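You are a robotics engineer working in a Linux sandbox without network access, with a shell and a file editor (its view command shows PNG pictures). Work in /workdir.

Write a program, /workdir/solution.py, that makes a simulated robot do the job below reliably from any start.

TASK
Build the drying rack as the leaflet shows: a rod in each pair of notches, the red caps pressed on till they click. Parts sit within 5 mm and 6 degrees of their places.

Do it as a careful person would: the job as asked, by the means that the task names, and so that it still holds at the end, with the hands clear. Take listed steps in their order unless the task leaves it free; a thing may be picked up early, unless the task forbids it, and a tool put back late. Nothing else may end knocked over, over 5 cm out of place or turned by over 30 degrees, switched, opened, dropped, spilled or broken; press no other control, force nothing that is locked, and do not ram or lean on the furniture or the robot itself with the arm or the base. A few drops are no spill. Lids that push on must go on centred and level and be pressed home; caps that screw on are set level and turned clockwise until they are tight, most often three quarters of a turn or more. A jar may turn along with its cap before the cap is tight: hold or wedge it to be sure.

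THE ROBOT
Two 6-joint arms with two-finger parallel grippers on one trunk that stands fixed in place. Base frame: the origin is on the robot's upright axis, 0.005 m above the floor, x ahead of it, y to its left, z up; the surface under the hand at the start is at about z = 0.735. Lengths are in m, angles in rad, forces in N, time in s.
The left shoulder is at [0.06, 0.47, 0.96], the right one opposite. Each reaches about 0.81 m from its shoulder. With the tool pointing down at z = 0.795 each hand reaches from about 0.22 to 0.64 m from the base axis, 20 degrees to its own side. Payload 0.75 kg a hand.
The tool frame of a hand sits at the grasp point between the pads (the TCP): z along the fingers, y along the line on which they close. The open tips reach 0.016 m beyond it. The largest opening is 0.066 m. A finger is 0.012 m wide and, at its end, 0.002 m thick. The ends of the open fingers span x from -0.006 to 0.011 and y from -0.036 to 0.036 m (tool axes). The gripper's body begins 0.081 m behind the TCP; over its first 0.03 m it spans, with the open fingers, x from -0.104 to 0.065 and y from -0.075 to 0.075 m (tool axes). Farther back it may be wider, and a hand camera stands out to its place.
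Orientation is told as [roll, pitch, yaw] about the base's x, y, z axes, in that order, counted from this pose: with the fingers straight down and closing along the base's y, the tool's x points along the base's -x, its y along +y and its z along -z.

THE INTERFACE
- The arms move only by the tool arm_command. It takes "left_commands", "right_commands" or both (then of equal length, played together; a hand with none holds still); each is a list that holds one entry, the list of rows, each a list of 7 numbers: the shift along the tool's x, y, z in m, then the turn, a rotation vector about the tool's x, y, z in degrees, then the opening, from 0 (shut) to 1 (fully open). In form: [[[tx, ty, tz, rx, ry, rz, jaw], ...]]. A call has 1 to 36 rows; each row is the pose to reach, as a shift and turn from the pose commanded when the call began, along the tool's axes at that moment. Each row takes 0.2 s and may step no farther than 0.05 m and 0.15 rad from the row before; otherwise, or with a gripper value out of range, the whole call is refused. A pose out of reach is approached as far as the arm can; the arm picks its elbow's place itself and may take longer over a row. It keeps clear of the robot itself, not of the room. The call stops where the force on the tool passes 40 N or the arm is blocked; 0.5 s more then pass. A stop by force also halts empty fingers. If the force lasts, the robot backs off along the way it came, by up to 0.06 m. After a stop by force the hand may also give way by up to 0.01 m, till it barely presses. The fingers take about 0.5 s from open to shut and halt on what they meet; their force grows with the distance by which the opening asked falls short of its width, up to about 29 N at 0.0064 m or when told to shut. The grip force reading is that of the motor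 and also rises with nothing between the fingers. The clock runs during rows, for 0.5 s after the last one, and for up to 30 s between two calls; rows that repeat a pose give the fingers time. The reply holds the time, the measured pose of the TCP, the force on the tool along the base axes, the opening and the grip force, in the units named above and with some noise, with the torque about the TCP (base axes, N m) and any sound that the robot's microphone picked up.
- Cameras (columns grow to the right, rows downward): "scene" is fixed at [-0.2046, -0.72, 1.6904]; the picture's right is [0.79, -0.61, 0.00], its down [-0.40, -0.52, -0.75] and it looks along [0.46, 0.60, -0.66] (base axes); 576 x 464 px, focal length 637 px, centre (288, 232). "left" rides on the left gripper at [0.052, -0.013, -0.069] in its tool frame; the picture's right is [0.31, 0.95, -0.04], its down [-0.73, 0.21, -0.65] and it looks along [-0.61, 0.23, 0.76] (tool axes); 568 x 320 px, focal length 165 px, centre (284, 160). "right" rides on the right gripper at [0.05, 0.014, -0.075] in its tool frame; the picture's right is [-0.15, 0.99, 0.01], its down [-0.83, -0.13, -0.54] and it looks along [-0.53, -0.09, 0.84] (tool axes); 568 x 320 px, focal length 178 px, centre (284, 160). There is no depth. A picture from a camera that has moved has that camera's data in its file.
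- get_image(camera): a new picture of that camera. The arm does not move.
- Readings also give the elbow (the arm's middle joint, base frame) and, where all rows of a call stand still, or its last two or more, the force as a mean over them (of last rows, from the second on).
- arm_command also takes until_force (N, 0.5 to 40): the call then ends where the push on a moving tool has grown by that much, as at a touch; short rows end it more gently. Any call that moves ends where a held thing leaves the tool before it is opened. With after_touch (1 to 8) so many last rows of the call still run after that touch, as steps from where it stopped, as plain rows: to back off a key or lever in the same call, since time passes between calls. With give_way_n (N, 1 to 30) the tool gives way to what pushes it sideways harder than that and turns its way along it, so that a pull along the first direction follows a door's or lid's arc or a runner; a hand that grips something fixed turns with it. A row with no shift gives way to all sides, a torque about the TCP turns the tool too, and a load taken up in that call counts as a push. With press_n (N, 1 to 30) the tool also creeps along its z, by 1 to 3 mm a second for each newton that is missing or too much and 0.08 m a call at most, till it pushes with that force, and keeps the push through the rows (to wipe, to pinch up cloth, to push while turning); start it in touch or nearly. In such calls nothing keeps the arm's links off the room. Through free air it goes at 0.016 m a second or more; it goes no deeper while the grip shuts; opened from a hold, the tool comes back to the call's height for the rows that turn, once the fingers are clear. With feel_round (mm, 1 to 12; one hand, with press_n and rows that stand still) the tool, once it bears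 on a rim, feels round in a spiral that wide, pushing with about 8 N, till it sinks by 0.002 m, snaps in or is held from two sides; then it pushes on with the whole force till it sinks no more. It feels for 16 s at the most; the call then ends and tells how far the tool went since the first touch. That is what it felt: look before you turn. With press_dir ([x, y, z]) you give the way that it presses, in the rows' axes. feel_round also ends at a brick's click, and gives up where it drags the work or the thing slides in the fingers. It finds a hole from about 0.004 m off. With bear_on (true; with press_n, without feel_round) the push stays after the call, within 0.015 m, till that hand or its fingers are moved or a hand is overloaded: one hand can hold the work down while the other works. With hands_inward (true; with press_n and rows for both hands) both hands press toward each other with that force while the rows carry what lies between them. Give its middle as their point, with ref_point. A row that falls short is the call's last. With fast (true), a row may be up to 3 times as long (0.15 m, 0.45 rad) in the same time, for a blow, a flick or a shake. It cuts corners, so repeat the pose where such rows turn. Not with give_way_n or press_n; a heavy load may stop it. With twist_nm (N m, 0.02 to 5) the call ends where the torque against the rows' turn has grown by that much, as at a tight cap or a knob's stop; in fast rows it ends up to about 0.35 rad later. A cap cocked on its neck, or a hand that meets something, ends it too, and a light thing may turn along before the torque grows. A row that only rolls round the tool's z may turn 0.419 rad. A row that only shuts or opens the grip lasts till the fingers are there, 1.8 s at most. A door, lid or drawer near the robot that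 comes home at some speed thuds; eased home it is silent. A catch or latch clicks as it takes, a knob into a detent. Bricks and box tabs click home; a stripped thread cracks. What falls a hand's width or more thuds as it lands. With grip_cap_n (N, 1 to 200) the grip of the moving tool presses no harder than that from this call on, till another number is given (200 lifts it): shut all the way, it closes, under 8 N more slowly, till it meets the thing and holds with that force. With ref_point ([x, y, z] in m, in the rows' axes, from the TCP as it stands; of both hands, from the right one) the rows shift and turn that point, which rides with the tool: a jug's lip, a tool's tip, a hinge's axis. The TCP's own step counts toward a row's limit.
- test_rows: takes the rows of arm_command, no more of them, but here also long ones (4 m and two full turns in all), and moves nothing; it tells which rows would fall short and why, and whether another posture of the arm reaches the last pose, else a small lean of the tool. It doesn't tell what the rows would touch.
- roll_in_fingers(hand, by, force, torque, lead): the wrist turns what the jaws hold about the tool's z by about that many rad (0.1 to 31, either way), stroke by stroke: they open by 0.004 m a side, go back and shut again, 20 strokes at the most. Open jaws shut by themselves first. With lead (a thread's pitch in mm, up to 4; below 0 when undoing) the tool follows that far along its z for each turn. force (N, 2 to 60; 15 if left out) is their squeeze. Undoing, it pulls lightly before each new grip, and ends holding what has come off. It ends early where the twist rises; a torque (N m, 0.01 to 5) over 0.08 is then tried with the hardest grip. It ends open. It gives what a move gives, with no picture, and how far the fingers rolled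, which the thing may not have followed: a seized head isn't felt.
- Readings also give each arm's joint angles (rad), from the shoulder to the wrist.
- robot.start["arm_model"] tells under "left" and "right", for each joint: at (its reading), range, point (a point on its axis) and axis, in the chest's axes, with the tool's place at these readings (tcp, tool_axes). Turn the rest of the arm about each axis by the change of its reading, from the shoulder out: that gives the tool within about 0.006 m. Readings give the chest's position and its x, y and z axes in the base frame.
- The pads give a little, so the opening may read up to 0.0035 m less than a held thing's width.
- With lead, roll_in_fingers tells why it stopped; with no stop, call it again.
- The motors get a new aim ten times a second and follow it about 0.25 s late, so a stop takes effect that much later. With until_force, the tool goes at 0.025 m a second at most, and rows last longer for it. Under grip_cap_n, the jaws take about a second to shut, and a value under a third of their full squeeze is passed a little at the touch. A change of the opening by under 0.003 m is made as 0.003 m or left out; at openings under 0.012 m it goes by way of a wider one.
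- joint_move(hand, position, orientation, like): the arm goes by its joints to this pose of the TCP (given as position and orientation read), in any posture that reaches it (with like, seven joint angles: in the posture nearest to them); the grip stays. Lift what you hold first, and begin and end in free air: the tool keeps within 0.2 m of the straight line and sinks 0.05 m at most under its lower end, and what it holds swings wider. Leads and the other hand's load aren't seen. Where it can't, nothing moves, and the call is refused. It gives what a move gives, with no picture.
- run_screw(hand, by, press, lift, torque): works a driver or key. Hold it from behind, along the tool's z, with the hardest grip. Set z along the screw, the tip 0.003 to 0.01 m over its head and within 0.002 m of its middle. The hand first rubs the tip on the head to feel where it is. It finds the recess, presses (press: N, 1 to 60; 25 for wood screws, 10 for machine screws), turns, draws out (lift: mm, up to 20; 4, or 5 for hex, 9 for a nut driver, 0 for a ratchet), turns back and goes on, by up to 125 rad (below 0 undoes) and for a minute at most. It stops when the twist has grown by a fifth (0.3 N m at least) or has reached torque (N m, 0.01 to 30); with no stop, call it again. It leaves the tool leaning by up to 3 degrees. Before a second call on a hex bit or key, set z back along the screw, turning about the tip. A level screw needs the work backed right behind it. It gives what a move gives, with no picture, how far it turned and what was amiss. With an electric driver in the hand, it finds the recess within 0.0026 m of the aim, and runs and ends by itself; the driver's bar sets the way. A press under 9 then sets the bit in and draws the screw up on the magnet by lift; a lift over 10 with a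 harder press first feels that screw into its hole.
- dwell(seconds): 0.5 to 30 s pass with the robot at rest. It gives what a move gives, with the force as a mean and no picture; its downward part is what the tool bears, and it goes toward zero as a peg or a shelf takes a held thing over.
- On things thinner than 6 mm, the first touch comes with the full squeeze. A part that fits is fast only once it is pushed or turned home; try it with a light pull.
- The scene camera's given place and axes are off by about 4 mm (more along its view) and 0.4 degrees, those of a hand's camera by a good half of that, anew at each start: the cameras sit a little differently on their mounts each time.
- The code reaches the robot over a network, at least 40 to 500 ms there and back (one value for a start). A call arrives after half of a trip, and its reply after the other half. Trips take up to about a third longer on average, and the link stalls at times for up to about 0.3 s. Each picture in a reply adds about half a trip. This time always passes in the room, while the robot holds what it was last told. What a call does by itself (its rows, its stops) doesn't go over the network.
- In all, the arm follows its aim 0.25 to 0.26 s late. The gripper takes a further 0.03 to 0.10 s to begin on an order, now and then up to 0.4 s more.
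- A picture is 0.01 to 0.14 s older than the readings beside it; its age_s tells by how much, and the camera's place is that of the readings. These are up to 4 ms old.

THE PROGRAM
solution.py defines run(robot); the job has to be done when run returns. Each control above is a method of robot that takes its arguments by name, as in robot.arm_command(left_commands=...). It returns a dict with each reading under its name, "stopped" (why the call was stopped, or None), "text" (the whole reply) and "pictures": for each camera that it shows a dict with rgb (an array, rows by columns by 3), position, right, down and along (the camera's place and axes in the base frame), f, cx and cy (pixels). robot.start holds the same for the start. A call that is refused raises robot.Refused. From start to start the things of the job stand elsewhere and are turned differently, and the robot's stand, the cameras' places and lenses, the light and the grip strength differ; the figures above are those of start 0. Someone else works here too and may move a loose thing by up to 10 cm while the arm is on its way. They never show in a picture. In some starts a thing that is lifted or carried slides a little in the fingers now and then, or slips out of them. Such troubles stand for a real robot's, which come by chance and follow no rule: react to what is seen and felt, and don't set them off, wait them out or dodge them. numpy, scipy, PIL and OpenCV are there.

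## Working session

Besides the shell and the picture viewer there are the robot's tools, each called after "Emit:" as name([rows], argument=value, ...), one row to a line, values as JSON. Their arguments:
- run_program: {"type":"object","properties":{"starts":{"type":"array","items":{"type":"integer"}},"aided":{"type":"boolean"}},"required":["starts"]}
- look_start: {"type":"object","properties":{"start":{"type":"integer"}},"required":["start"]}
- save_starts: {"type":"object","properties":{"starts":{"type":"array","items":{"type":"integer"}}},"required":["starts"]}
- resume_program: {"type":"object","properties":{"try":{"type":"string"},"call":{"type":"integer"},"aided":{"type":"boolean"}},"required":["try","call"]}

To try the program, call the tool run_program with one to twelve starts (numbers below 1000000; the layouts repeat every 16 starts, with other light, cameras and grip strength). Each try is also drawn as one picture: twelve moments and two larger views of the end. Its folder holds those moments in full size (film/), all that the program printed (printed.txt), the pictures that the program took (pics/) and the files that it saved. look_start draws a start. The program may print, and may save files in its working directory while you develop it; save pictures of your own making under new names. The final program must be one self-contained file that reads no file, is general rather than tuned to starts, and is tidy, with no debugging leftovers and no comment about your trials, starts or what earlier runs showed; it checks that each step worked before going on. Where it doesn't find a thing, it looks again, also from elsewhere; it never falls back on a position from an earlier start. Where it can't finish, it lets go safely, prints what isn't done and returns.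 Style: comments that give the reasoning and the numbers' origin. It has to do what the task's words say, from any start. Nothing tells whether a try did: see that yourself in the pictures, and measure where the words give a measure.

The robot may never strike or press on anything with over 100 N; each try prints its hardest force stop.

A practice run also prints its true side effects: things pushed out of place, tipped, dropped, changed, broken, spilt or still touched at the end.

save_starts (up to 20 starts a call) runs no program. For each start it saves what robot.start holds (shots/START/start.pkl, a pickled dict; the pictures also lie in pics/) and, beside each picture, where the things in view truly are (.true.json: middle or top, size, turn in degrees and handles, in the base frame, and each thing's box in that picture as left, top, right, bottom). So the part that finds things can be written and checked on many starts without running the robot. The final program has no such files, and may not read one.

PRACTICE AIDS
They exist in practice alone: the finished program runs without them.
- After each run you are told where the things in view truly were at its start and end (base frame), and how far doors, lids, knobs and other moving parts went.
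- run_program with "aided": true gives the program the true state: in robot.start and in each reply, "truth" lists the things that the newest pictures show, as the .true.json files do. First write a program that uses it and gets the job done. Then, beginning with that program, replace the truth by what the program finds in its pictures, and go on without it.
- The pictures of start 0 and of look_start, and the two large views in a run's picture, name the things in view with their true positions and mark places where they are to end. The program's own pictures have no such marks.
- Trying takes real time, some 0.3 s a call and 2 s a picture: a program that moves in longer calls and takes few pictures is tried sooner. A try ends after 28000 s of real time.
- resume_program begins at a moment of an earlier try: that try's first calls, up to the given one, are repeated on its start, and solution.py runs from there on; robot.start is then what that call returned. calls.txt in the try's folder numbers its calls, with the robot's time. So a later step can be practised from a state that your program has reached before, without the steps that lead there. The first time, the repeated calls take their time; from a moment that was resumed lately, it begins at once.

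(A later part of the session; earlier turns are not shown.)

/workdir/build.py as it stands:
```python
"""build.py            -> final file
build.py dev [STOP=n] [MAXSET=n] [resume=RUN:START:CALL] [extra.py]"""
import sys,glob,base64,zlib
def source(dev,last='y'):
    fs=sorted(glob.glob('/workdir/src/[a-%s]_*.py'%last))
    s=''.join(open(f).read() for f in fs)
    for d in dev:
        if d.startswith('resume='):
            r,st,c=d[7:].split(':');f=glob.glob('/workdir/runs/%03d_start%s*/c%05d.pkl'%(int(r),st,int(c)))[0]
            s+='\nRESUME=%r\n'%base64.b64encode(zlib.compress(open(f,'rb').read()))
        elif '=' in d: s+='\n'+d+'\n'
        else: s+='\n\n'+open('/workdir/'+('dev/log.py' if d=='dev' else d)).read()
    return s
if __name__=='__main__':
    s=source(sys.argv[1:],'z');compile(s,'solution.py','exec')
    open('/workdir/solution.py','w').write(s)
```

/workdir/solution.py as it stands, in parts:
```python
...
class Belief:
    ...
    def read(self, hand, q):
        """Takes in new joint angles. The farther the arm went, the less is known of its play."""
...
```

View /workdir/tmp/a.png

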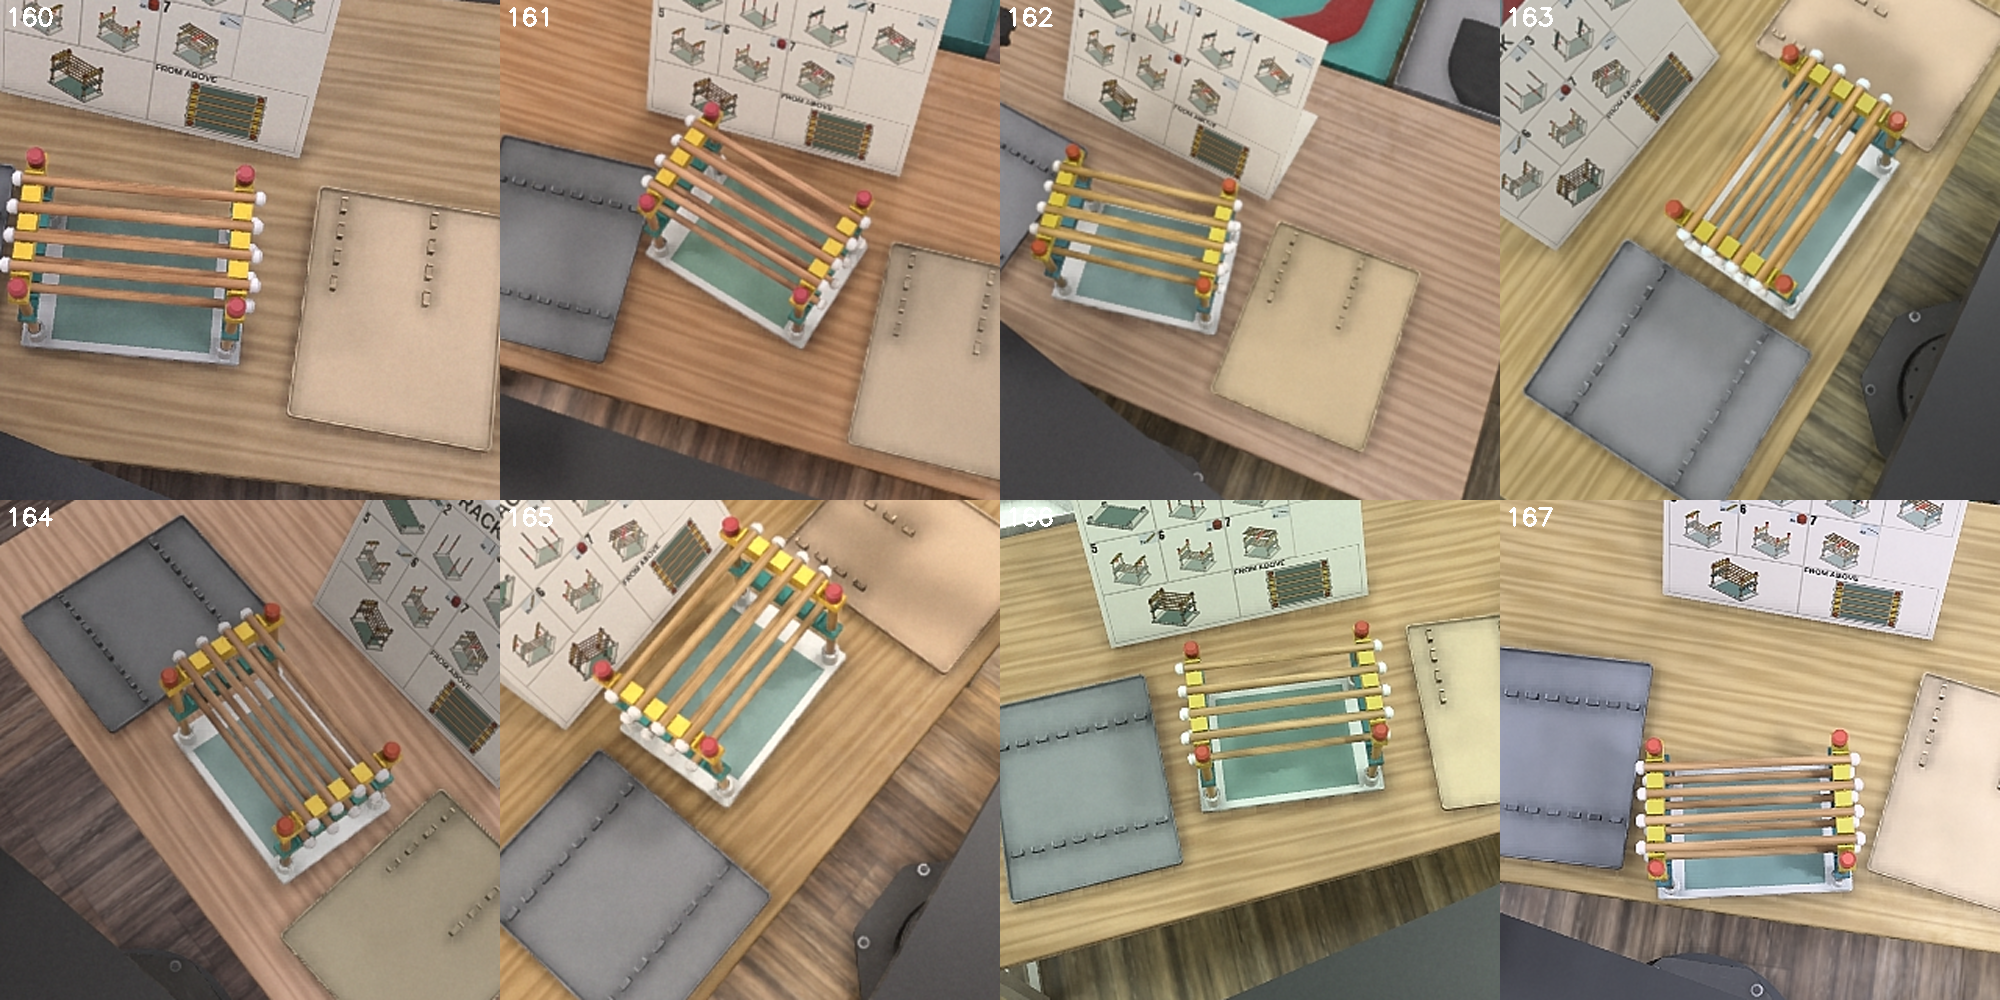

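```bash
cd /workdir && python build.py && wc -l solution.py && awk 'length>120' solution.py | wc -l && python -c "import ast;ast.parse(open('solution.py').read());print('ok')" && grep -n "open(\|imwrite\|\.save(\|truth\|DEV\|pickle" solution.py | head -20; diff <(cat tmp/final_021.py) solution.py | head -120
```

```text
2179 solution.py
0
ok
225c225
< TRUNK = np.array([box((-0.3, -0.63, 0.8), (0.19, 0.63, 0.835)), box((-0.15, -0.05, 0.8), (0.05, 0.05, 1.4))])
---
> TRUNK = np.array([box((-0.3, -0.63, 0.78), (0.19, 0.63, 0.835)), box((-0.15, -0.05, 0.8), (0.05, 0.05, 1.4))])
913a914,926
> def is_plain(belief, view, thing, fit):
>     """Whether a picture is fit to settle that a missing thing is there."""
>     if thing is belief.base:
>         return fit.share > 0.45
>     middle = belief.balls(thing, fit.pose)[:, :3].mean(0)
>     rings = middle + np.multiply.outer((0.009, 0.024), np.c_[circle(12), np.zeros(12)])
>     x, y = view.pixels(view.project(apply(inv(belief.camera(view.camera)[0]), rings)))
>     on_it, around = np.median(view.colour[y, x, 1] / (view.colour[y, x, 0] + 10), 1)
>     return (norm(middle - view.given[:3, 3]) < 0.28                    # farther off, wood grain is as wide as a rod
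>             and fit.share > (0.45 if thing.kind == "rod" else 0.8)     # or it doesn't show which way round it lies
>             and (thing.kind != "cap" or on_it > around + 0.25))        # a floor can be red, but not redder in one spot
> 
> 
922,924c935,936
<             # Just how a small part lies shows only when nearly all of it is in sight.
<             whole = fit and fit.share > (0.45 if kind in ("base", "rod") else 0.8)
<             if whole and min(merit(fit), merit(first)) > max(least, merit(first) - 0.15):
---
>             good = fit and min(merit(fit), merit(first)) > max(least, merit(first) - 0.15)
>             if good and is_plain(belief, view, missing[0], fit):
1342c1354
<                 fits = find(belief, view, kind, np.inf if view.camera == "scene" else 1.2 if "rail" in kind else 1.1)
---
>                 fits = find(belief, view, kind, 1.2 if "rail" in kind else 1.1)
2043c2055
<         raise Setback("no way to bring the %s to its place" % part.kind)
---
>         raise Setback("no way to bring the %s to its place" % part.kind, part)
```

```bash
cd /workdir && cp solution.py tmp/final_025.py && md5sum solution.py && sed -n 1,60p solution.py
```

```text
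657ea4af72007fbed6efa4c8c7c355ab  solution.py
"""Builds the drying rack: posts, teal rails, lower rods, yellow rails, red caps, upper rods.

The arms' readings are off by far more than the fits allow, so all aiming is done by sight. Edge models of the
parts are laid onto the pictures of all three cameras, and one filter keeps the parts' poses together with the
errors of arms and cameras. A part is lined up over its seat until the pictures agree, lowered by feel, and looked
at again after the hand has let go. Whatever goes wrong is a Setback: the robot takes stock and tries anew.
"""
import itertools
from collections import namedtuple

import cv2
import numpy as np
from scipy.spatial import ConvexHull, cKDTree
from scipy.spatial.transform import Rotation

MM, DEG = 1e-3, np.pi / 180
EX, EY, EZ = np.eye(3)
HANDS = ("left", "right")
OTHER = {"left": "right", "right": "left"}


# ---------------------------------------------------------------- geometry

def norm(v):
    return np.sqrt(np.sum(np.square(v), axis=-1))


def unit(v):
    return np.asarray(v) / np.maximum(norm(v), 1e-12)[..., None]


def wrap(angle, period=2 * np.pi):
    return (angle + period / 2) % period - period / 2


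def rot(vector):
    return cv2.Rodrigues(np.array(vector, float))[0]


def rotvec(R):
    return Rotation.from_matrix(R).as_rotvec()


def pose(p=(0, 0, 0), R=np.eye(3)):
    """A 4 by 4 pose, or an array of them."""
    T = np.zeros(np.broadcast_shapes(np.shape(p)[:-1], np.shape(R)[:-2]) + (4, 4))
    T[..., :3, :3], T[..., :3, 3], T[..., 3, 3] = R, p, 1
    return T


def inv(T):
    return np.linalg.inv(T)


def apply(T, points):
    """Rows of points, taken from the frame of each pose to the outer frame."""
    return np.asarray(points) @ T[..., :3, :3].swapaxes(-1, -2) + T[..., None, :3, 3]


def nudge(v):
```

Emit:
run_program(starts=[168,169,170,171,172,173,174,175])

```text
start 168: the program ran to its end; ended at 1764 s after 1308 calls; force stops 0; side effects: none; picture: runs/025_start168/film.png
truly, at the start (base frame, m): drying rack base middle [0.561, -0.143, 0.764], turned -122.0 degrees; wooden rack post middle [0.591, -0.473, 0.762], turned 165.0 degrees; wooden rack post middle [0.556, -0.464, 0.762], turned 165.0 degrees; wooden rack post middle [0.521, -0.455, 0.762], turned 165.0 degrees; wooden rack post middle [0.485, -0.446, 0.762], turned 165.0 degrees; teal notched rail middle [0.323, -0.404, 0.758], turned -16.0 degrees; teal notched rail middle [0.37, -0.413, 0.758], turned 165.0 degrees; wooden drying rod middle [0.591, 0.287, 0.761], turned 82.0 degrees; wooden drying rod middle [0.587, 0.257, 0.761], turned -98.0 degrees; wooden drying rod middle [0.583, 0.226, 0.761], turned -98.0 degrees; wooden drying rod middle [0.578, 0.196, 0.761], turned -98.0 degrees; yellow notched rail middle [0.447, -0.433, 0.758], turned -15.0 degrees; yellow notched rail middle [0.409, -0.423, 0.758], turned 165.0 degrees; wooden drying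 rod middle [0.574, 0.165, 0.761], turned -98.0 degrees; wooden drying rod middle [0.57, 0.135, 0.761], turned -98.0 degrees; wooden drying rod middle [0.566, 0.105, 0.761], turned -98.0 degrees
truly, at the end (base frame, m): drying rack base middle [0.561, -0.143, 0.764], turned -122.0 degrees; wooden rack post middle [0.432, -0.204, 0.853], turned -57.0 degrees; wooden rack post middle [0.557, -0.001, 0.853], turned 6.0 degrees; wooden rack post middle [0.566, -0.287, 0.853], turned 69.0 degrees; wooden rack post middle [0.691, -0.083, 0.853], turned 4.0 degrees; teal notched rail middle [0.624, -0.042, 0.856], turned -121.0 degrees; teal notched rail middle [0.499, -0.245, 0.856], turned -121.0 degrees; wooden drying rod middle [0.607, -0.169, 0.865], turned 148.0 degrees; wooden drying rod middle [0.577, -0.151, 0.865], turned -32.0 degrees; wooden drying rod middle [0.548, -0.133, 0.865], turned 148.0 degrees; wooden drying rod middle [0.518, -0.117, 0.865], turned 148.0 degrees; yellow notched rail middle [0.499, -0.245, 0.933], turned -122.0 degrees; yellow notched rail middle [0.624, -0.042, 0.933], turned 58.0 degrees; wooden drying rod middle [0.606, -0.171, 0.941], turned -32.0 degrees; wooden drying rod middle [0.577, -0.152, 0.941], turned -32.0 degrees; wooden drying rod middle [0.546, -0.134, 0.941], turned -32.0 degrees
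The rack is built, and all caps have clicked.

start 169: the program ran to its end; ended at 2196 s after 1239 calls; force stops 0; side effects: none; picture: runs/025_start169/film.png
truly, at the start (base frame, m): drying rack base middle [0.49, 0.055, 0.755], turned -79.0 degrees; wooden rack post middle [0.632, -0.288, 0.752], turned 164.0 degrees; wooden rack post middle [0.597, -0.278, 0.752], turned 164.0 degrees; wooden rack post middle [0.562, -0.269, 0.752], turned 164.0 degrees; wooden rack post middle [0.526, -0.259, 0.752], turned 164.0 degrees; teal notched rail middle [0.45, -0.235, 0.748], turned -16.0 degrees; teal notched rail middle [0.412, -0.224, 0.748], turned 164.0 degrees; wooden drying rod middle [0.468, 0.459, 0.751], turned 91.0 degrees; wooden drying rod middle [0.468, 0.429, 0.751], turned -89.0 degrees; wooden drying rod middle [0.469, 0.398, 0.751], turned -89.0 degrees; wooden drying rod middle [0.469, 0.367, 0.751], turned -89.0 degrees; yellow notched rail middle [0.488, -0.245, 0.748], turned -16.0 degrees; yellow notched rail middle [0.38, -0.205, 0.748], turned 163.0 degrees; wooden drying rod middle [0.47, 0.337, 0.751], turned -89.0 degrees; wooden drying rod middle [0.47, 0.306, 0.751], turned -89.0 degrees; wooden drying rod middle [0.471, 0.275, 0.751], turned -89.0 degrees
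truly, at the end (base frame, m): drying rack base middle [0.49, 0.056, 0.755], turned -79.0 degrees; wooden rack post middle [0.39, 0.158, 0.843], turned 32.0 degrees; wooden rack post middle [0.436, -0.077, 0.843], turned 94.0 degrees; wooden rack post middle [0.545, 0.188, 0.843], turned 71.0 degrees; wooden rack post middle [0.59, -0.047, 0.843], turned 67.0 degrees; teal notched rail middle [0.468, 0.173, 0.846], turned -79.0 degrees; teal notched rail middle [0.513, -0.062, 0.846], turned -79.0 degrees; wooden drying rod middle [0.541, 0.065, 0.855], turned 11.0 degrees; wooden drying rod middle [0.507, 0.057, 0.855], turned -169.0 degrees; wooden drying rod middle [0.474, 0.051, 0.855], turned -169.0 degrees; wooden drying rod middle [0.44, 0.045, 0.855], turned -169.0 degrees; yellow notched rail middle [0.468, 0.173, 0.923], turned -79.0 degrees; yellow notched rail middle [0.514, -0.061, 0.923], turned 101.0 degrees; wooden drying rod middle [0.542, 0.066, 0.931], turned -169.0 degrees; wooden drying rod middle [0.508, 0.06, 0.931], turned -169.0 degrees; wooden drying rod middle [0.473, 0.054, 0.931], turned 11.0 degrees
The rack is built, and all caps have clicked.

start 170: the program ran to its end; ended at 1955 s after 1338 calls; force stops 0; side effects: none; picture: runs/025_start170/film.png
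truly, at the start (base frame, m): drying rack base middle [0.526, 0.051, 0.753], turned -66.0 degrees; wooden rack post middle [0.699, -0.232, 0.751], turned -161.0 degrees; wooden rack post middle [0.664, -0.244, 0.751], turned -161.0 degrees; wooden rack post middle [0.628, -0.256, 0.751], turned -161.0 degrees; wooden rack post middle [0.593, -0.269, 0.751], turned -161.0 degrees; teal notched rail middle [0.514, -0.293, 0.747], turned -161.0 degrees; teal notched rail middle [0.433, -0.333, 0.747], turned 21.0 degrees; wooden drying rod middle [0.396, 0.453, 0.75], turned 103.0 degrees; wooden drying rod middle [0.404, 0.422, 0.75], turned -77.0 degrees; wooden drying rod middle [0.411, 0.391, 0.75], turned -77.0 degrees; wooden drying rod middle [0.418, 0.36, 0.75], turned -77.0 degrees; yellow notched rail middle [0.476, -0.307, 0.747], turned 19.0 degrees; yellow notched rail middle [0.558, -0.288, 0.747], turned -162.0 degrees; wooden drying rod middle [0.426, 0.329, 0.75], turned -77.0 degrees; wooden drying rod middle [0.433, 0.299, 0.75], turned -77.0 degrees; wooden drying rod middle [0.44, 0.268, 0.75], turned -77.0 degrees
truly, at the end (base frame, m): drying rack base middle [0.526, 0.051, 0.753], turned -66.0 degrees; wooden rack post middle [0.402, 0.13, 0.845], turned 48.0 degrees; wooden rack post middle [0.503, -0.095, 0.845], turned 67.0 degrees; wooden rack post middle [0.549, 0.196, 0.845], turned -168.0 degrees; wooden rack post middle [0.651, -0.029, 0.845], turned 52.0 degrees; teal notched rail middle [0.476, 0.164, 0.848], turned -66.0 degrees; teal notched rail middle [0.577, -0.062, 0.848], turned -65.0 degrees; wooden drying rod middle [0.576, 0.073, 0.857], turned -156.0 degrees; wooden drying rod middle [0.543, 0.059, 0.857], turned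 24.0 degrees; wooden drying rod middle [0.511, 0.043, 0.857], turned 24.0 degrees; wooden drying rod middle [0.478, 0.028, 0.857], turned 24.0 degrees; yellow notched rail middle [0.577, -0.062, 0.927], turned -66.0 degrees; yellow notched rail middle [0.476, 0.164, 0.927], turned 114.0 degrees; wooden drying rod middle [0.573, 0.074, 0.936], turned -156.0 degrees; wooden drying rod middle [0.541, 0.059, 0.936], turned -156.0 degrees; wooden drying rod middle [0.509, 0.043, 0.936], turned -156.0 degrees
Setback: something is in the way of the right hand
Setback: no way to bring the teal rail to its place
The rack is built, and all caps have clicked.

start 171: the program ran to its end; ended at 1598 s after 1178 calls; force stops 0; side effects: none; picture: runs/025_start171/film.png
truly, at the start (base frame, m): drying rack base middle [0.46, 0.0, 0.77], turned -75.0 degrees; wooden rack post middle [0.624, -0.241, 0.768], turned -157.0 degrees; wooden rack post middle [0.591, -0.256, 0.768], turned -157.0 degrees; wooden rack post middle [0.559, -0.27, 0.768], turned -157.0 degrees; wooden rack post middle [0.526, -0.284, 0.768], turned -157.0 degrees; teal notched rail middle [0.381, -0.343, 0.764], turned -157.0 degrees; teal notched rail middle [0.452, -0.312, 0.764], turned 23.0 degrees; wooden drying rod middle [0.363, 0.415, 0.767], turned -84.0 degrees; wooden drying rod middle [0.366, 0.385, 0.767], turned -84.0 degrees; wooden drying rod middle [0.369, 0.355, 0.767], turned -84.0 degrees; wooden drying rod middle [0.372, 0.325, 0.767], turned -84.0 degrees; yellow notched rail middle [0.488, -0.297, 0.764], turned -157.0 degrees; yellow notched rail middle [0.42, -0.334, 0.764], turned 26.0 degrees; wooden drying rod middle [0.376, 0.295, 0.767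], turned -84.0 degrees; wooden drying rod middle [0.379, 0.265, 0.767], turned -84.0 degrees; wooden drying rod middle [0.382, 0.235, 0.767], turned -84.0 degrees
truly, at the end (base frame, m): drying rack base middle [0.46, 0.0, 0.77], turned -75.0 degrees; wooden rack post middle [0.355, 0.094, 0.857], turned 26.0 degrees; wooden rack post middle [0.416, -0.134, 0.857], turned 92.0 degrees; wooden rack post middle [0.505, 0.133, 0.857], turned 61.0 degrees; wooden rack post middle [0.565, -0.094, 0.857], turned -22.0 degrees; teal notched rail middle [0.491, -0.114, 0.86], turned 105.0 degrees; teal notched rail middle [0.431, 0.113, 0.86], turned -75.0 degrees; wooden drying rod middle [0.51, 0.012, 0.869], turned -165.0 degrees; wooden drying rod middle [0.477, 0.005, 0.869], turned 15.0 degrees; wooden drying rod middle [0.445, -0.006, 0.869], turned -165.0 degrees; wooden drying rod middle [0.412, -0.015, 0.869], turned -165.0 degrees; yellow notched rail middle [0.43, 0.114, 0.936], turned 105.0 degrees; yellow notched rail middle [0.49, -0.114, 0.936], turned -75.0 degrees; wooden drying rod middle [0.509, 0.013, 0.944], turned -165.0 degrees; wooden drying rod middle [0.477, 0.003, 0.944], turned -165.0 degrees; wooden drying rod middle [0.444, -0.005, 0.944], turned -165.0 degrees
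The rack is built, and all caps have clicked.

start 172: the program ran to its end; ended at 2041 s after 1372 calls; force stops 0; side effects: none; picture: runs/025_start172/film.png
truly, at the start (base frame, m): drying rack base middle [0.524, 0.003, 0.765], turned -98.0 degrees; wooden rack post middle [0.649, -0.287, 0.762], turned 177.0 degrees; wooden rack post middle [0.611, -0.285, 0.762], turned 177.0 degrees; wooden rack post middle [0.574, -0.283, 0.762], turned 177.0 degrees; wooden rack post middle [0.536, -0.281, 0.762], turned 177.0 degrees; teal notched rail middle [0.494, -0.276, 0.758], turned 177.0 degrees; teal notched rail middle [0.453, -0.274, 0.758], turned 0.0 degrees; wooden drying rod middle [0.56, 0.441, 0.761], turned 86.0 degrees; wooden drying rod middle [0.558, 0.409, 0.761], turned -94.0 degrees; wooden drying rod middle [0.556, 0.377, 0.761], turned -94.0 degrees; wooden drying rod middle [0.553, 0.346, 0.761], turned -94.0 degrees; yellow notched rail middle [0.371, -0.269, 0.758], turned -5.0 degrees; yellow notched rail middle [0.412, -0.272, 0.758], turned 177.0 degrees; wooden drying rod middle [0.551, 0.314, 0.761], turned -94.0 degrees; wooden drying rod middle [0.549, 0.282, 0.761], turned -94.0 degrees; wooden drying rod middle [0.546, 0.25, 0.761], turned -94.0 degrees
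truly, at the end (base frame, m): drying rack base middle [0.524, 0.003, 0.765], turned -98.0 degrees; wooden rack post middle [0.426, -0.108, 0.857], turned -40.0 degrees; wooden rack post middle [0.461, 0.138, 0.857], turned 61.0 degrees; wooden rack post middle [0.587, -0.131, 0.857], turned 64.0 degrees; wooden rack post middle [0.623, 0.115, 0.857], turned -172.0 degrees; teal notched rail middle [0.507, -0.119, 0.86], turned 82.0 degrees; teal notched rail middle [0.543, 0.127, 0.86], turned 82.0 degrees; wooden drying rod middle [0.578, -0.005, 0.869], turned 172.0 degrees; wooden drying rod middle [0.543, 0.002, 0.869], turned 172.0 degrees; wooden drying rod middle [0.506, 0.006, 0.869], turned 172.0 degrees; wooden drying rod middle [0.472, 0.011, 0.869], turned 172.0 degrees; yellow notched rail middle [0.542, 0.127, 0.94], turned 82.0 degrees; yellow notched rail middle [0.507, -0.12, 0.94], turned 82.0 degrees; wooden drying rod middle [0.578, -0.003, 0.949], turned 172.0 degrees; wooden drying rod middle [0.542, 0.001, 0.949], turned 172.0 degrees; wooden drying rod middle [0.507, 0.006, 0.949], turned 172.0 degrees
Setback: the right arm stopped: stopped in row 8 (right hand): the held thing left the tool; the commanded pose is now the measured one
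The rack is built, and all caps have clicked.

start 173: the program ran to its end; ended at 1771 s after 1311 calls; force stops 0; side effects: none; picture: runs/025_start173/film.png
truly, at the start (base frame, m): drying rack base middle [0.566, 0.029, 0.769], turned -71.0 degrees; wooden rack post middle [0.733, -0.234, 0.767], turned -171.0 degrees; wooden rack post middle [0.697, -0.24, 0.767], turned -171.0 degrees; wooden rack post middle [0.66, -0.246, 0.767], turned -171.0 degrees; wooden rack post middle [0.623, -0.253, 0.767], turned -171.0 degrees; teal notched rail middle [0.541, -0.274, 0.763], turned 6.0 degrees; teal notched rail middle [0.5, -0.261, 0.763], turned -173.0 degrees; wooden drying rod middle [0.442, 0.447, 0.766], turned -71.0 degrees; wooden drying rod middle [0.453, 0.418, 0.766], turned -71.0 degrees; wooden drying rod middle [0.463, 0.388, 0.766], turned -71.0 degrees; wooden drying rod middle [0.473, 0.359, 0.766], turned -71.0 degrees; yellow notched rail middle [0.463, -0.276, 0.763], turned -171.0 degrees; yellow notched rail middle [0.582, -0.256, 0.763], turned 9.0 degrees; wooden drying rod middle [0.484, 0.329, 0.766], turned -71.0 degrees; wooden drying rod middle [0.494, 0.299, 0.766], turned -71.0 degrees; wooden drying rod middle [0.504, 0.27, 0.766], turned -71.0 degrees
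truly, at the end (base frame, m): drying rack base middle [0.566, 0.029, 0.769], turned -71.0 degrees; wooden rack post middle [0.45, 0.119, 0.86], turned -15.0 degrees; wooden rack post middle [0.53, -0.112, 0.86], turned -53.0 degrees; wooden rack post middle [0.602, 0.171, 0.86], turned 95.0 degrees; wooden rack post middle [0.681, -0.061, 0.86], turned -3.0 degrees; teal notched rail middle [0.527, 0.145, 0.863], turned -71.0 degrees; teal notched rail middle [0.606, -0.087, 0.863], turned 109.0 degrees; wooden drying rod middle [0.616, 0.047, 0.872], turned -161.0 degrees; wooden drying rod middle [0.583, 0.034, 0.872], turned -161.0 degrees; wooden drying rod middle [0.55, 0.023, 0.872], turned -161.0 degrees; wooden drying rod middle [0.517, 0.011, 0.872], turned 19.0 degrees; yellow notched rail middle [0.605, -0.086, 0.941], turned 109.0 degrees; yellow notched rail middle [0.526, 0.145, 0.941], turned -71.0 degrees; wooden drying rod middle [0.616, 0.045, 0.95], turned -161.0 degrees; wooden drying rod middle [0.583, 0.035, 0.95], turned -161.0 degrees; wooden drying rod middle [0.55, 0.022, 0.95], turned 19.0 degrees
The rack is built, and all caps have clicked.

start 174: the program ran to its end; ended at 1820 s after 1283 calls; force stops 0; side effects: none; picture: runs/025_start174/film.png
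truly, at the start (base frame, m): drying rack base middle [0.549, -0.03, 0.765], turned -94.0 degrees; wooden rack post middle [0.621, -0.35, 0.762], turned 174.0 degrees; wooden rack post middle [0.582, -0.345, 0.762], turned 174.0 degrees; wooden rack post middle [0.542, -0.341, 0.762], turned 174.0 degrees; wooden rack post middle [0.503, -0.336, 0.762], turned 174.0 degrees; teal notched rail middle [0.459, -0.328, 0.758], turned 174.0 degrees; teal notched rail middle [0.368, -0.328, 0.758], turned 172.0 degrees; wooden drying rod middle [0.613, 0.403, 0.761], turned 80.0 degrees; wooden drying rod middle [0.607, 0.37, 0.761], turned -100.0 degrees; wooden drying rod middle [0.601, 0.337, 0.761], turned -100.0 degrees; wooden drying rod middle [0.596, 0.304, 0.761], turned -100.0 degrees; yellow notched rail middle [0.331, -0.314, 0.758], turned 174.0 degrees; yellow notched rail middle [0.416, -0.323, 0.758], turned 174.0 degrees; wooden drying rod middle [0.59, 0.271, 0.761], turned -100.0 degrees; wooden drying rod middle [0.584, 0.238, 0.761], turned -100.0 degrees; wooden drying rod middle [0.579, 0.205, 0.761], turned -100.0 degrees
truly, at the end (base frame, m): drying rack base middle [0.549, -0.03, 0.765], turned -94.0 degrees; wooden rack post middle [0.455, -0.155, 0.862], turned -44.0 degrees; wooden rack post middle [0.472, 0.106, 0.862], turned 18.0 degrees; wooden rack post middle [0.626, -0.166, 0.862], turned -22.0 degrees; teal notched rail middle [0.541, -0.161, 0.865], turned -94.0 degrees; teal notched rail middle [0.558, 0.101, 0.865], turned 86.0 degrees; wooden drying rod middle [0.568, -0.031, 0.874], turned -4.0 degrees; wooden drying rod middle [0.606, -0.032, 0.874], turned 176.0 degrees; wooden drying rod middle [0.53, -0.028, 0.874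], turned 176.0 degrees; wooden drying rod middle [0.493, -0.027, 0.874], turned 176.0 degrees; yellow notched rail middle [0.558, 0.1, 0.948], turned 86.0 degrees; yellow notched rail middle [0.541, -0.16, 0.948], turned 86.0 degrees; wooden drying rod middle [0.606, -0.033, 0.958], turned 176.0 degrees; wooden drying rod middle [0.568, -0.031, 0.958], turned 176.0 degrees; wooden drying rod middle [0.53, -0.028, 0.958], turned -4.0 degrees; wooden drying rod middle [0.493, -0.029, 0.958], turned 176.0 degrees
The rack is built, and all caps have clicked.

start 175: the program ran to its end; ended at 1662 s after 1181 calls; force stops 0; side effects: none; picture: runs/025_start175/film.png
truly, at the start (base frame, m): drying rack base middle [0.504, -0.119, 0.755], turned -110.0 degrees; wooden rack post middle [0.619, -0.394, 0.752], turned -166.0 degrees; wooden rack post middle [0.583, -0.403, 0.752], turned 14.0 degrees; wooden rack post middle [0.548, -0.411, 0.752], turned 14.0 degrees; wooden rack post middle [0.513, -0.42, 0.752], turned 14.0 degrees; teal notched rail middle [0.475, -0.426, 0.749], turned -166.0 degrees; teal notched rail middle [0.355, -0.474, 0.749], turned 14.0 degrees; wooden drying rod middle [0.548, 0.32, 0.751], turned -82.0 degrees; wooden drying rod middle [0.553, 0.29, 0.751], turned -82.0 degrees; wooden drying rod middle [0.557, 0.259, 0.751], turned -82.0 degrees; wooden drying rod middle [0.561, 0.229, 0.751], turned -82.0 degrees; yellow notched rail middle [0.399, -0.444, 0.749], turned 14.0 degrees; yellow notched rail middle [0.437, -0.435, 0.749], turned -166.0 degrees; wooden drying rod middle [0.565, 0.199, 0.751], turned -82.0 degrees; wooden drying rod middle [0.57, 0.169, 0.751], turned -82.0 degrees; wooden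 drying rod middle [0.574, 0.139, 0.751], turned -82.0 degrees
truly, at the end (base frame, m): drying rack base middle [0.504, -0.119, 0.755], turned -110.0 degrees; wooden rack post middle [0.39, -0.203, 0.842], turned 100.0 degrees; wooden rack post middle [0.472, 0.019, 0.842], turned 24.0 degrees; wooden rack post middle [0.536, -0.257, 0.842], turned 96.0 degrees; wooden rack post middle [0.618, -0.035, 0.842], turned 24.0 degrees; teal notched rail middle [0.464, -0.23, 0.845], turned 70.0 degrees; teal notched rail middle [0.546, -0.008, 0.845], turned 69.0 degrees; wooden drying rod middle [0.552, -0.139, 0.854], turned 160.0 degrees; wooden drying rod middle [0.521, -0.125, 0.854], turned 160.0 degrees; wooden drying rod middle [0.488, -0.114, 0.854], turned 160.0 degrees; wooden drying rod middle [0.457, -0.102, 0.854], turned 160.0 degrees; yellow notched rail middle [0.546, -0.008, 0.921], turned 69.0 degrees; yellow notched rail middle [0.464, -0.23, 0.921], turned 70.0 degrees; wooden drying rod middle [0.552, -0.138, 0.93], turned -20.0 degrees; wooden drying rod middle [0.521, -0.125, 0.93], turned 160.0 degrees; wooden drying rod middle [0.489, -0.113, 0.93], turned -20.0 degrees
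The rack is built, and all caps have clicked.
```

```bash
cd /workdir && python ends.py 025 && cat ends.py
```

```text
"""ends.py RUN -> tmp/a.png: last scene picture of every start, zoomed on the rack"""
import sys,glob,cv2,numpy as np
tiles=[]
for d in sorted(glob.glob('runs/%03d_start*'%int(sys.argv[1]))):
    f=sorted(glob.glob(d+'/pics/*scene*.png'),key=lambda s:int(s.split('/')[-1].split('_')[0]))[-1]
    im=cv2.imread(f);h=cv2.cvtColor(im,cv2.COLOR_BGR2HSV).astype(int)
    import json;c=json.load(open(f[:-4]+'.json'))
    p=np.array([0.48,0.02,0.86])-c['position']
    u=c['cx']+c['f']*(p@c['right'])/(p@c['along']);v=c['cy']+c['f']*(p@c['down'])/(p@c['along'])
    u,v=int(u),int(v);t=cv2.resize(im[max(0,v-160):v+160,u-160:u+160],(500,500),interpolation=cv2.INTER_CUBIC)
    cv2.putText(t,d.split('start')[1],(5,25),0,0.8,(255,255,255),2);tiles.append(t)
while len(tiles)%4: tiles.append(tiles[0]*0)
cv2.imwrite('tmp/a.png',np.vstack([np.hstack(tiles[i:i+4]) for i in range(0,len(tiles),4)]))
```

View /workdir/tmp/a.png

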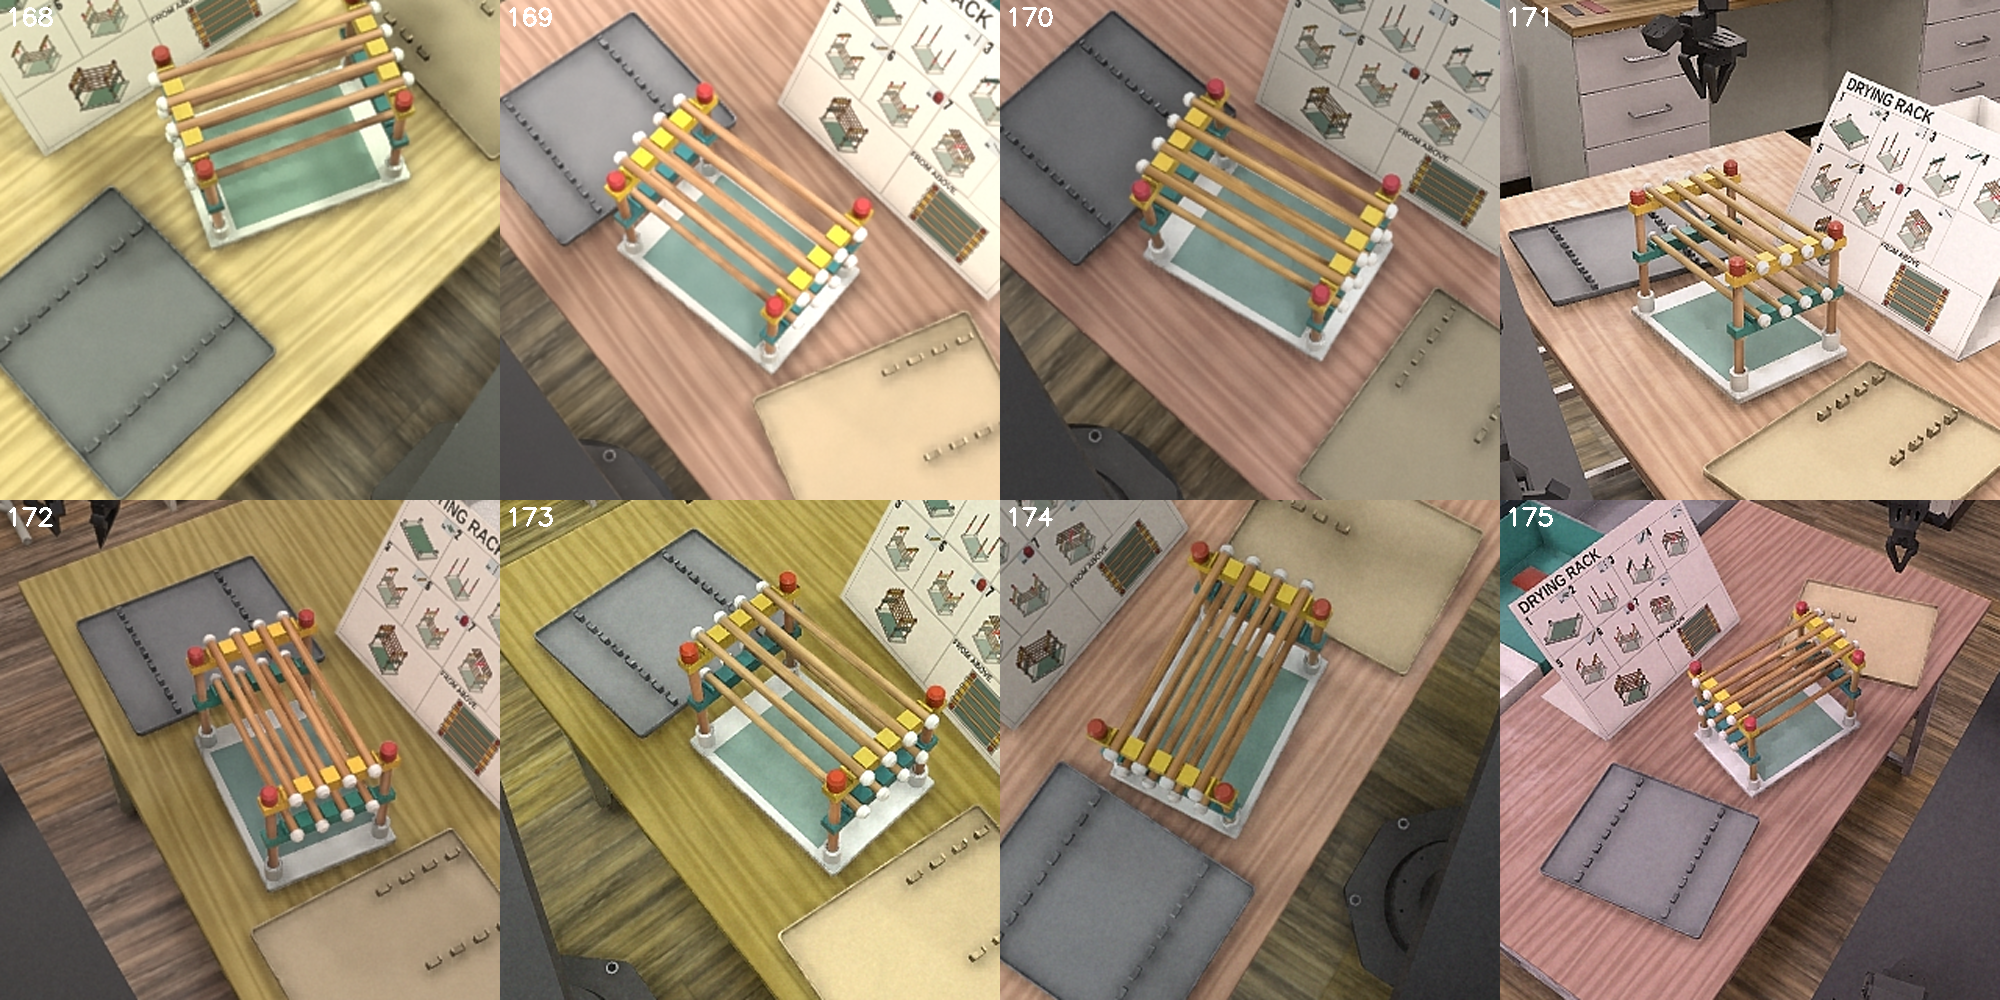

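```bash
cd /workdir && ls runs/025_start170 | head; cat sheet.py; grep -n -i "stop\|thud\|left the tool" runs/025_start170/calls.txt | head -20; echo ----; grep -n -i "stop\|thud\|left the tool" runs/025_start172/calls.txt | head -20; head -5 runs/025_start170/calls.txt
```

```text
calls.txt
film
film.png
pics
printed.txt
solution.py
"""sheet.py RUN START cam from to cols [x0 y0 x1 y1] -> tmp/a.png"""
import sys,glob,cv2,numpy as np
r,s,cam,a,b,cols=sys.argv[1:7];a,b,cols=int(a),int(b),int(cols);crop=list(map(int,sys.argv[7:11]))
d=glob.glob('runs/%03d_start%s*'%(int(r),s))[0]
fs=sorted((int(f.split('/')[-1].split('_')[0]),f) for f in glob.glob(d+'/pics/*%s*.png'%cam.replace('all','')))
fs=[(n,f) for n,f in fs if a<=n<=b];print(len(fs))
W=2000//cols;tiles=[]
for n,f in fs:
    im=cv2.imread(f)
    if crop: im=im[crop[1]:crop[3],crop[0]:crop[2]]
    H=int(W*im.shape[0]/im.shape[1]) if cam!='all' else int(W*0.6)
    t=cv2.resize(im,(W,H),interpolation=cv2.INTER_AREA if W<im.shape[1] else cv2.INTER_CUBIC)
    cv2.putText(t,f.split('/')[-1][:-4],(3,15),0,0.5,(0,255,255),2);tiles.append(t)
while len(tiles)%cols: tiles.append(tiles[0]*0)
cv2.imwrite('tmp/a.png',np.vstack([np.hstack(tiles[i:i+cols]) for i in range(0,len(tiles),cols)]))
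----
1 0.1 s get_image
2 0.4 s get_image
3 0.7 s get_image
4 1.8 s joint_move
5 4.9 s arm_command
```

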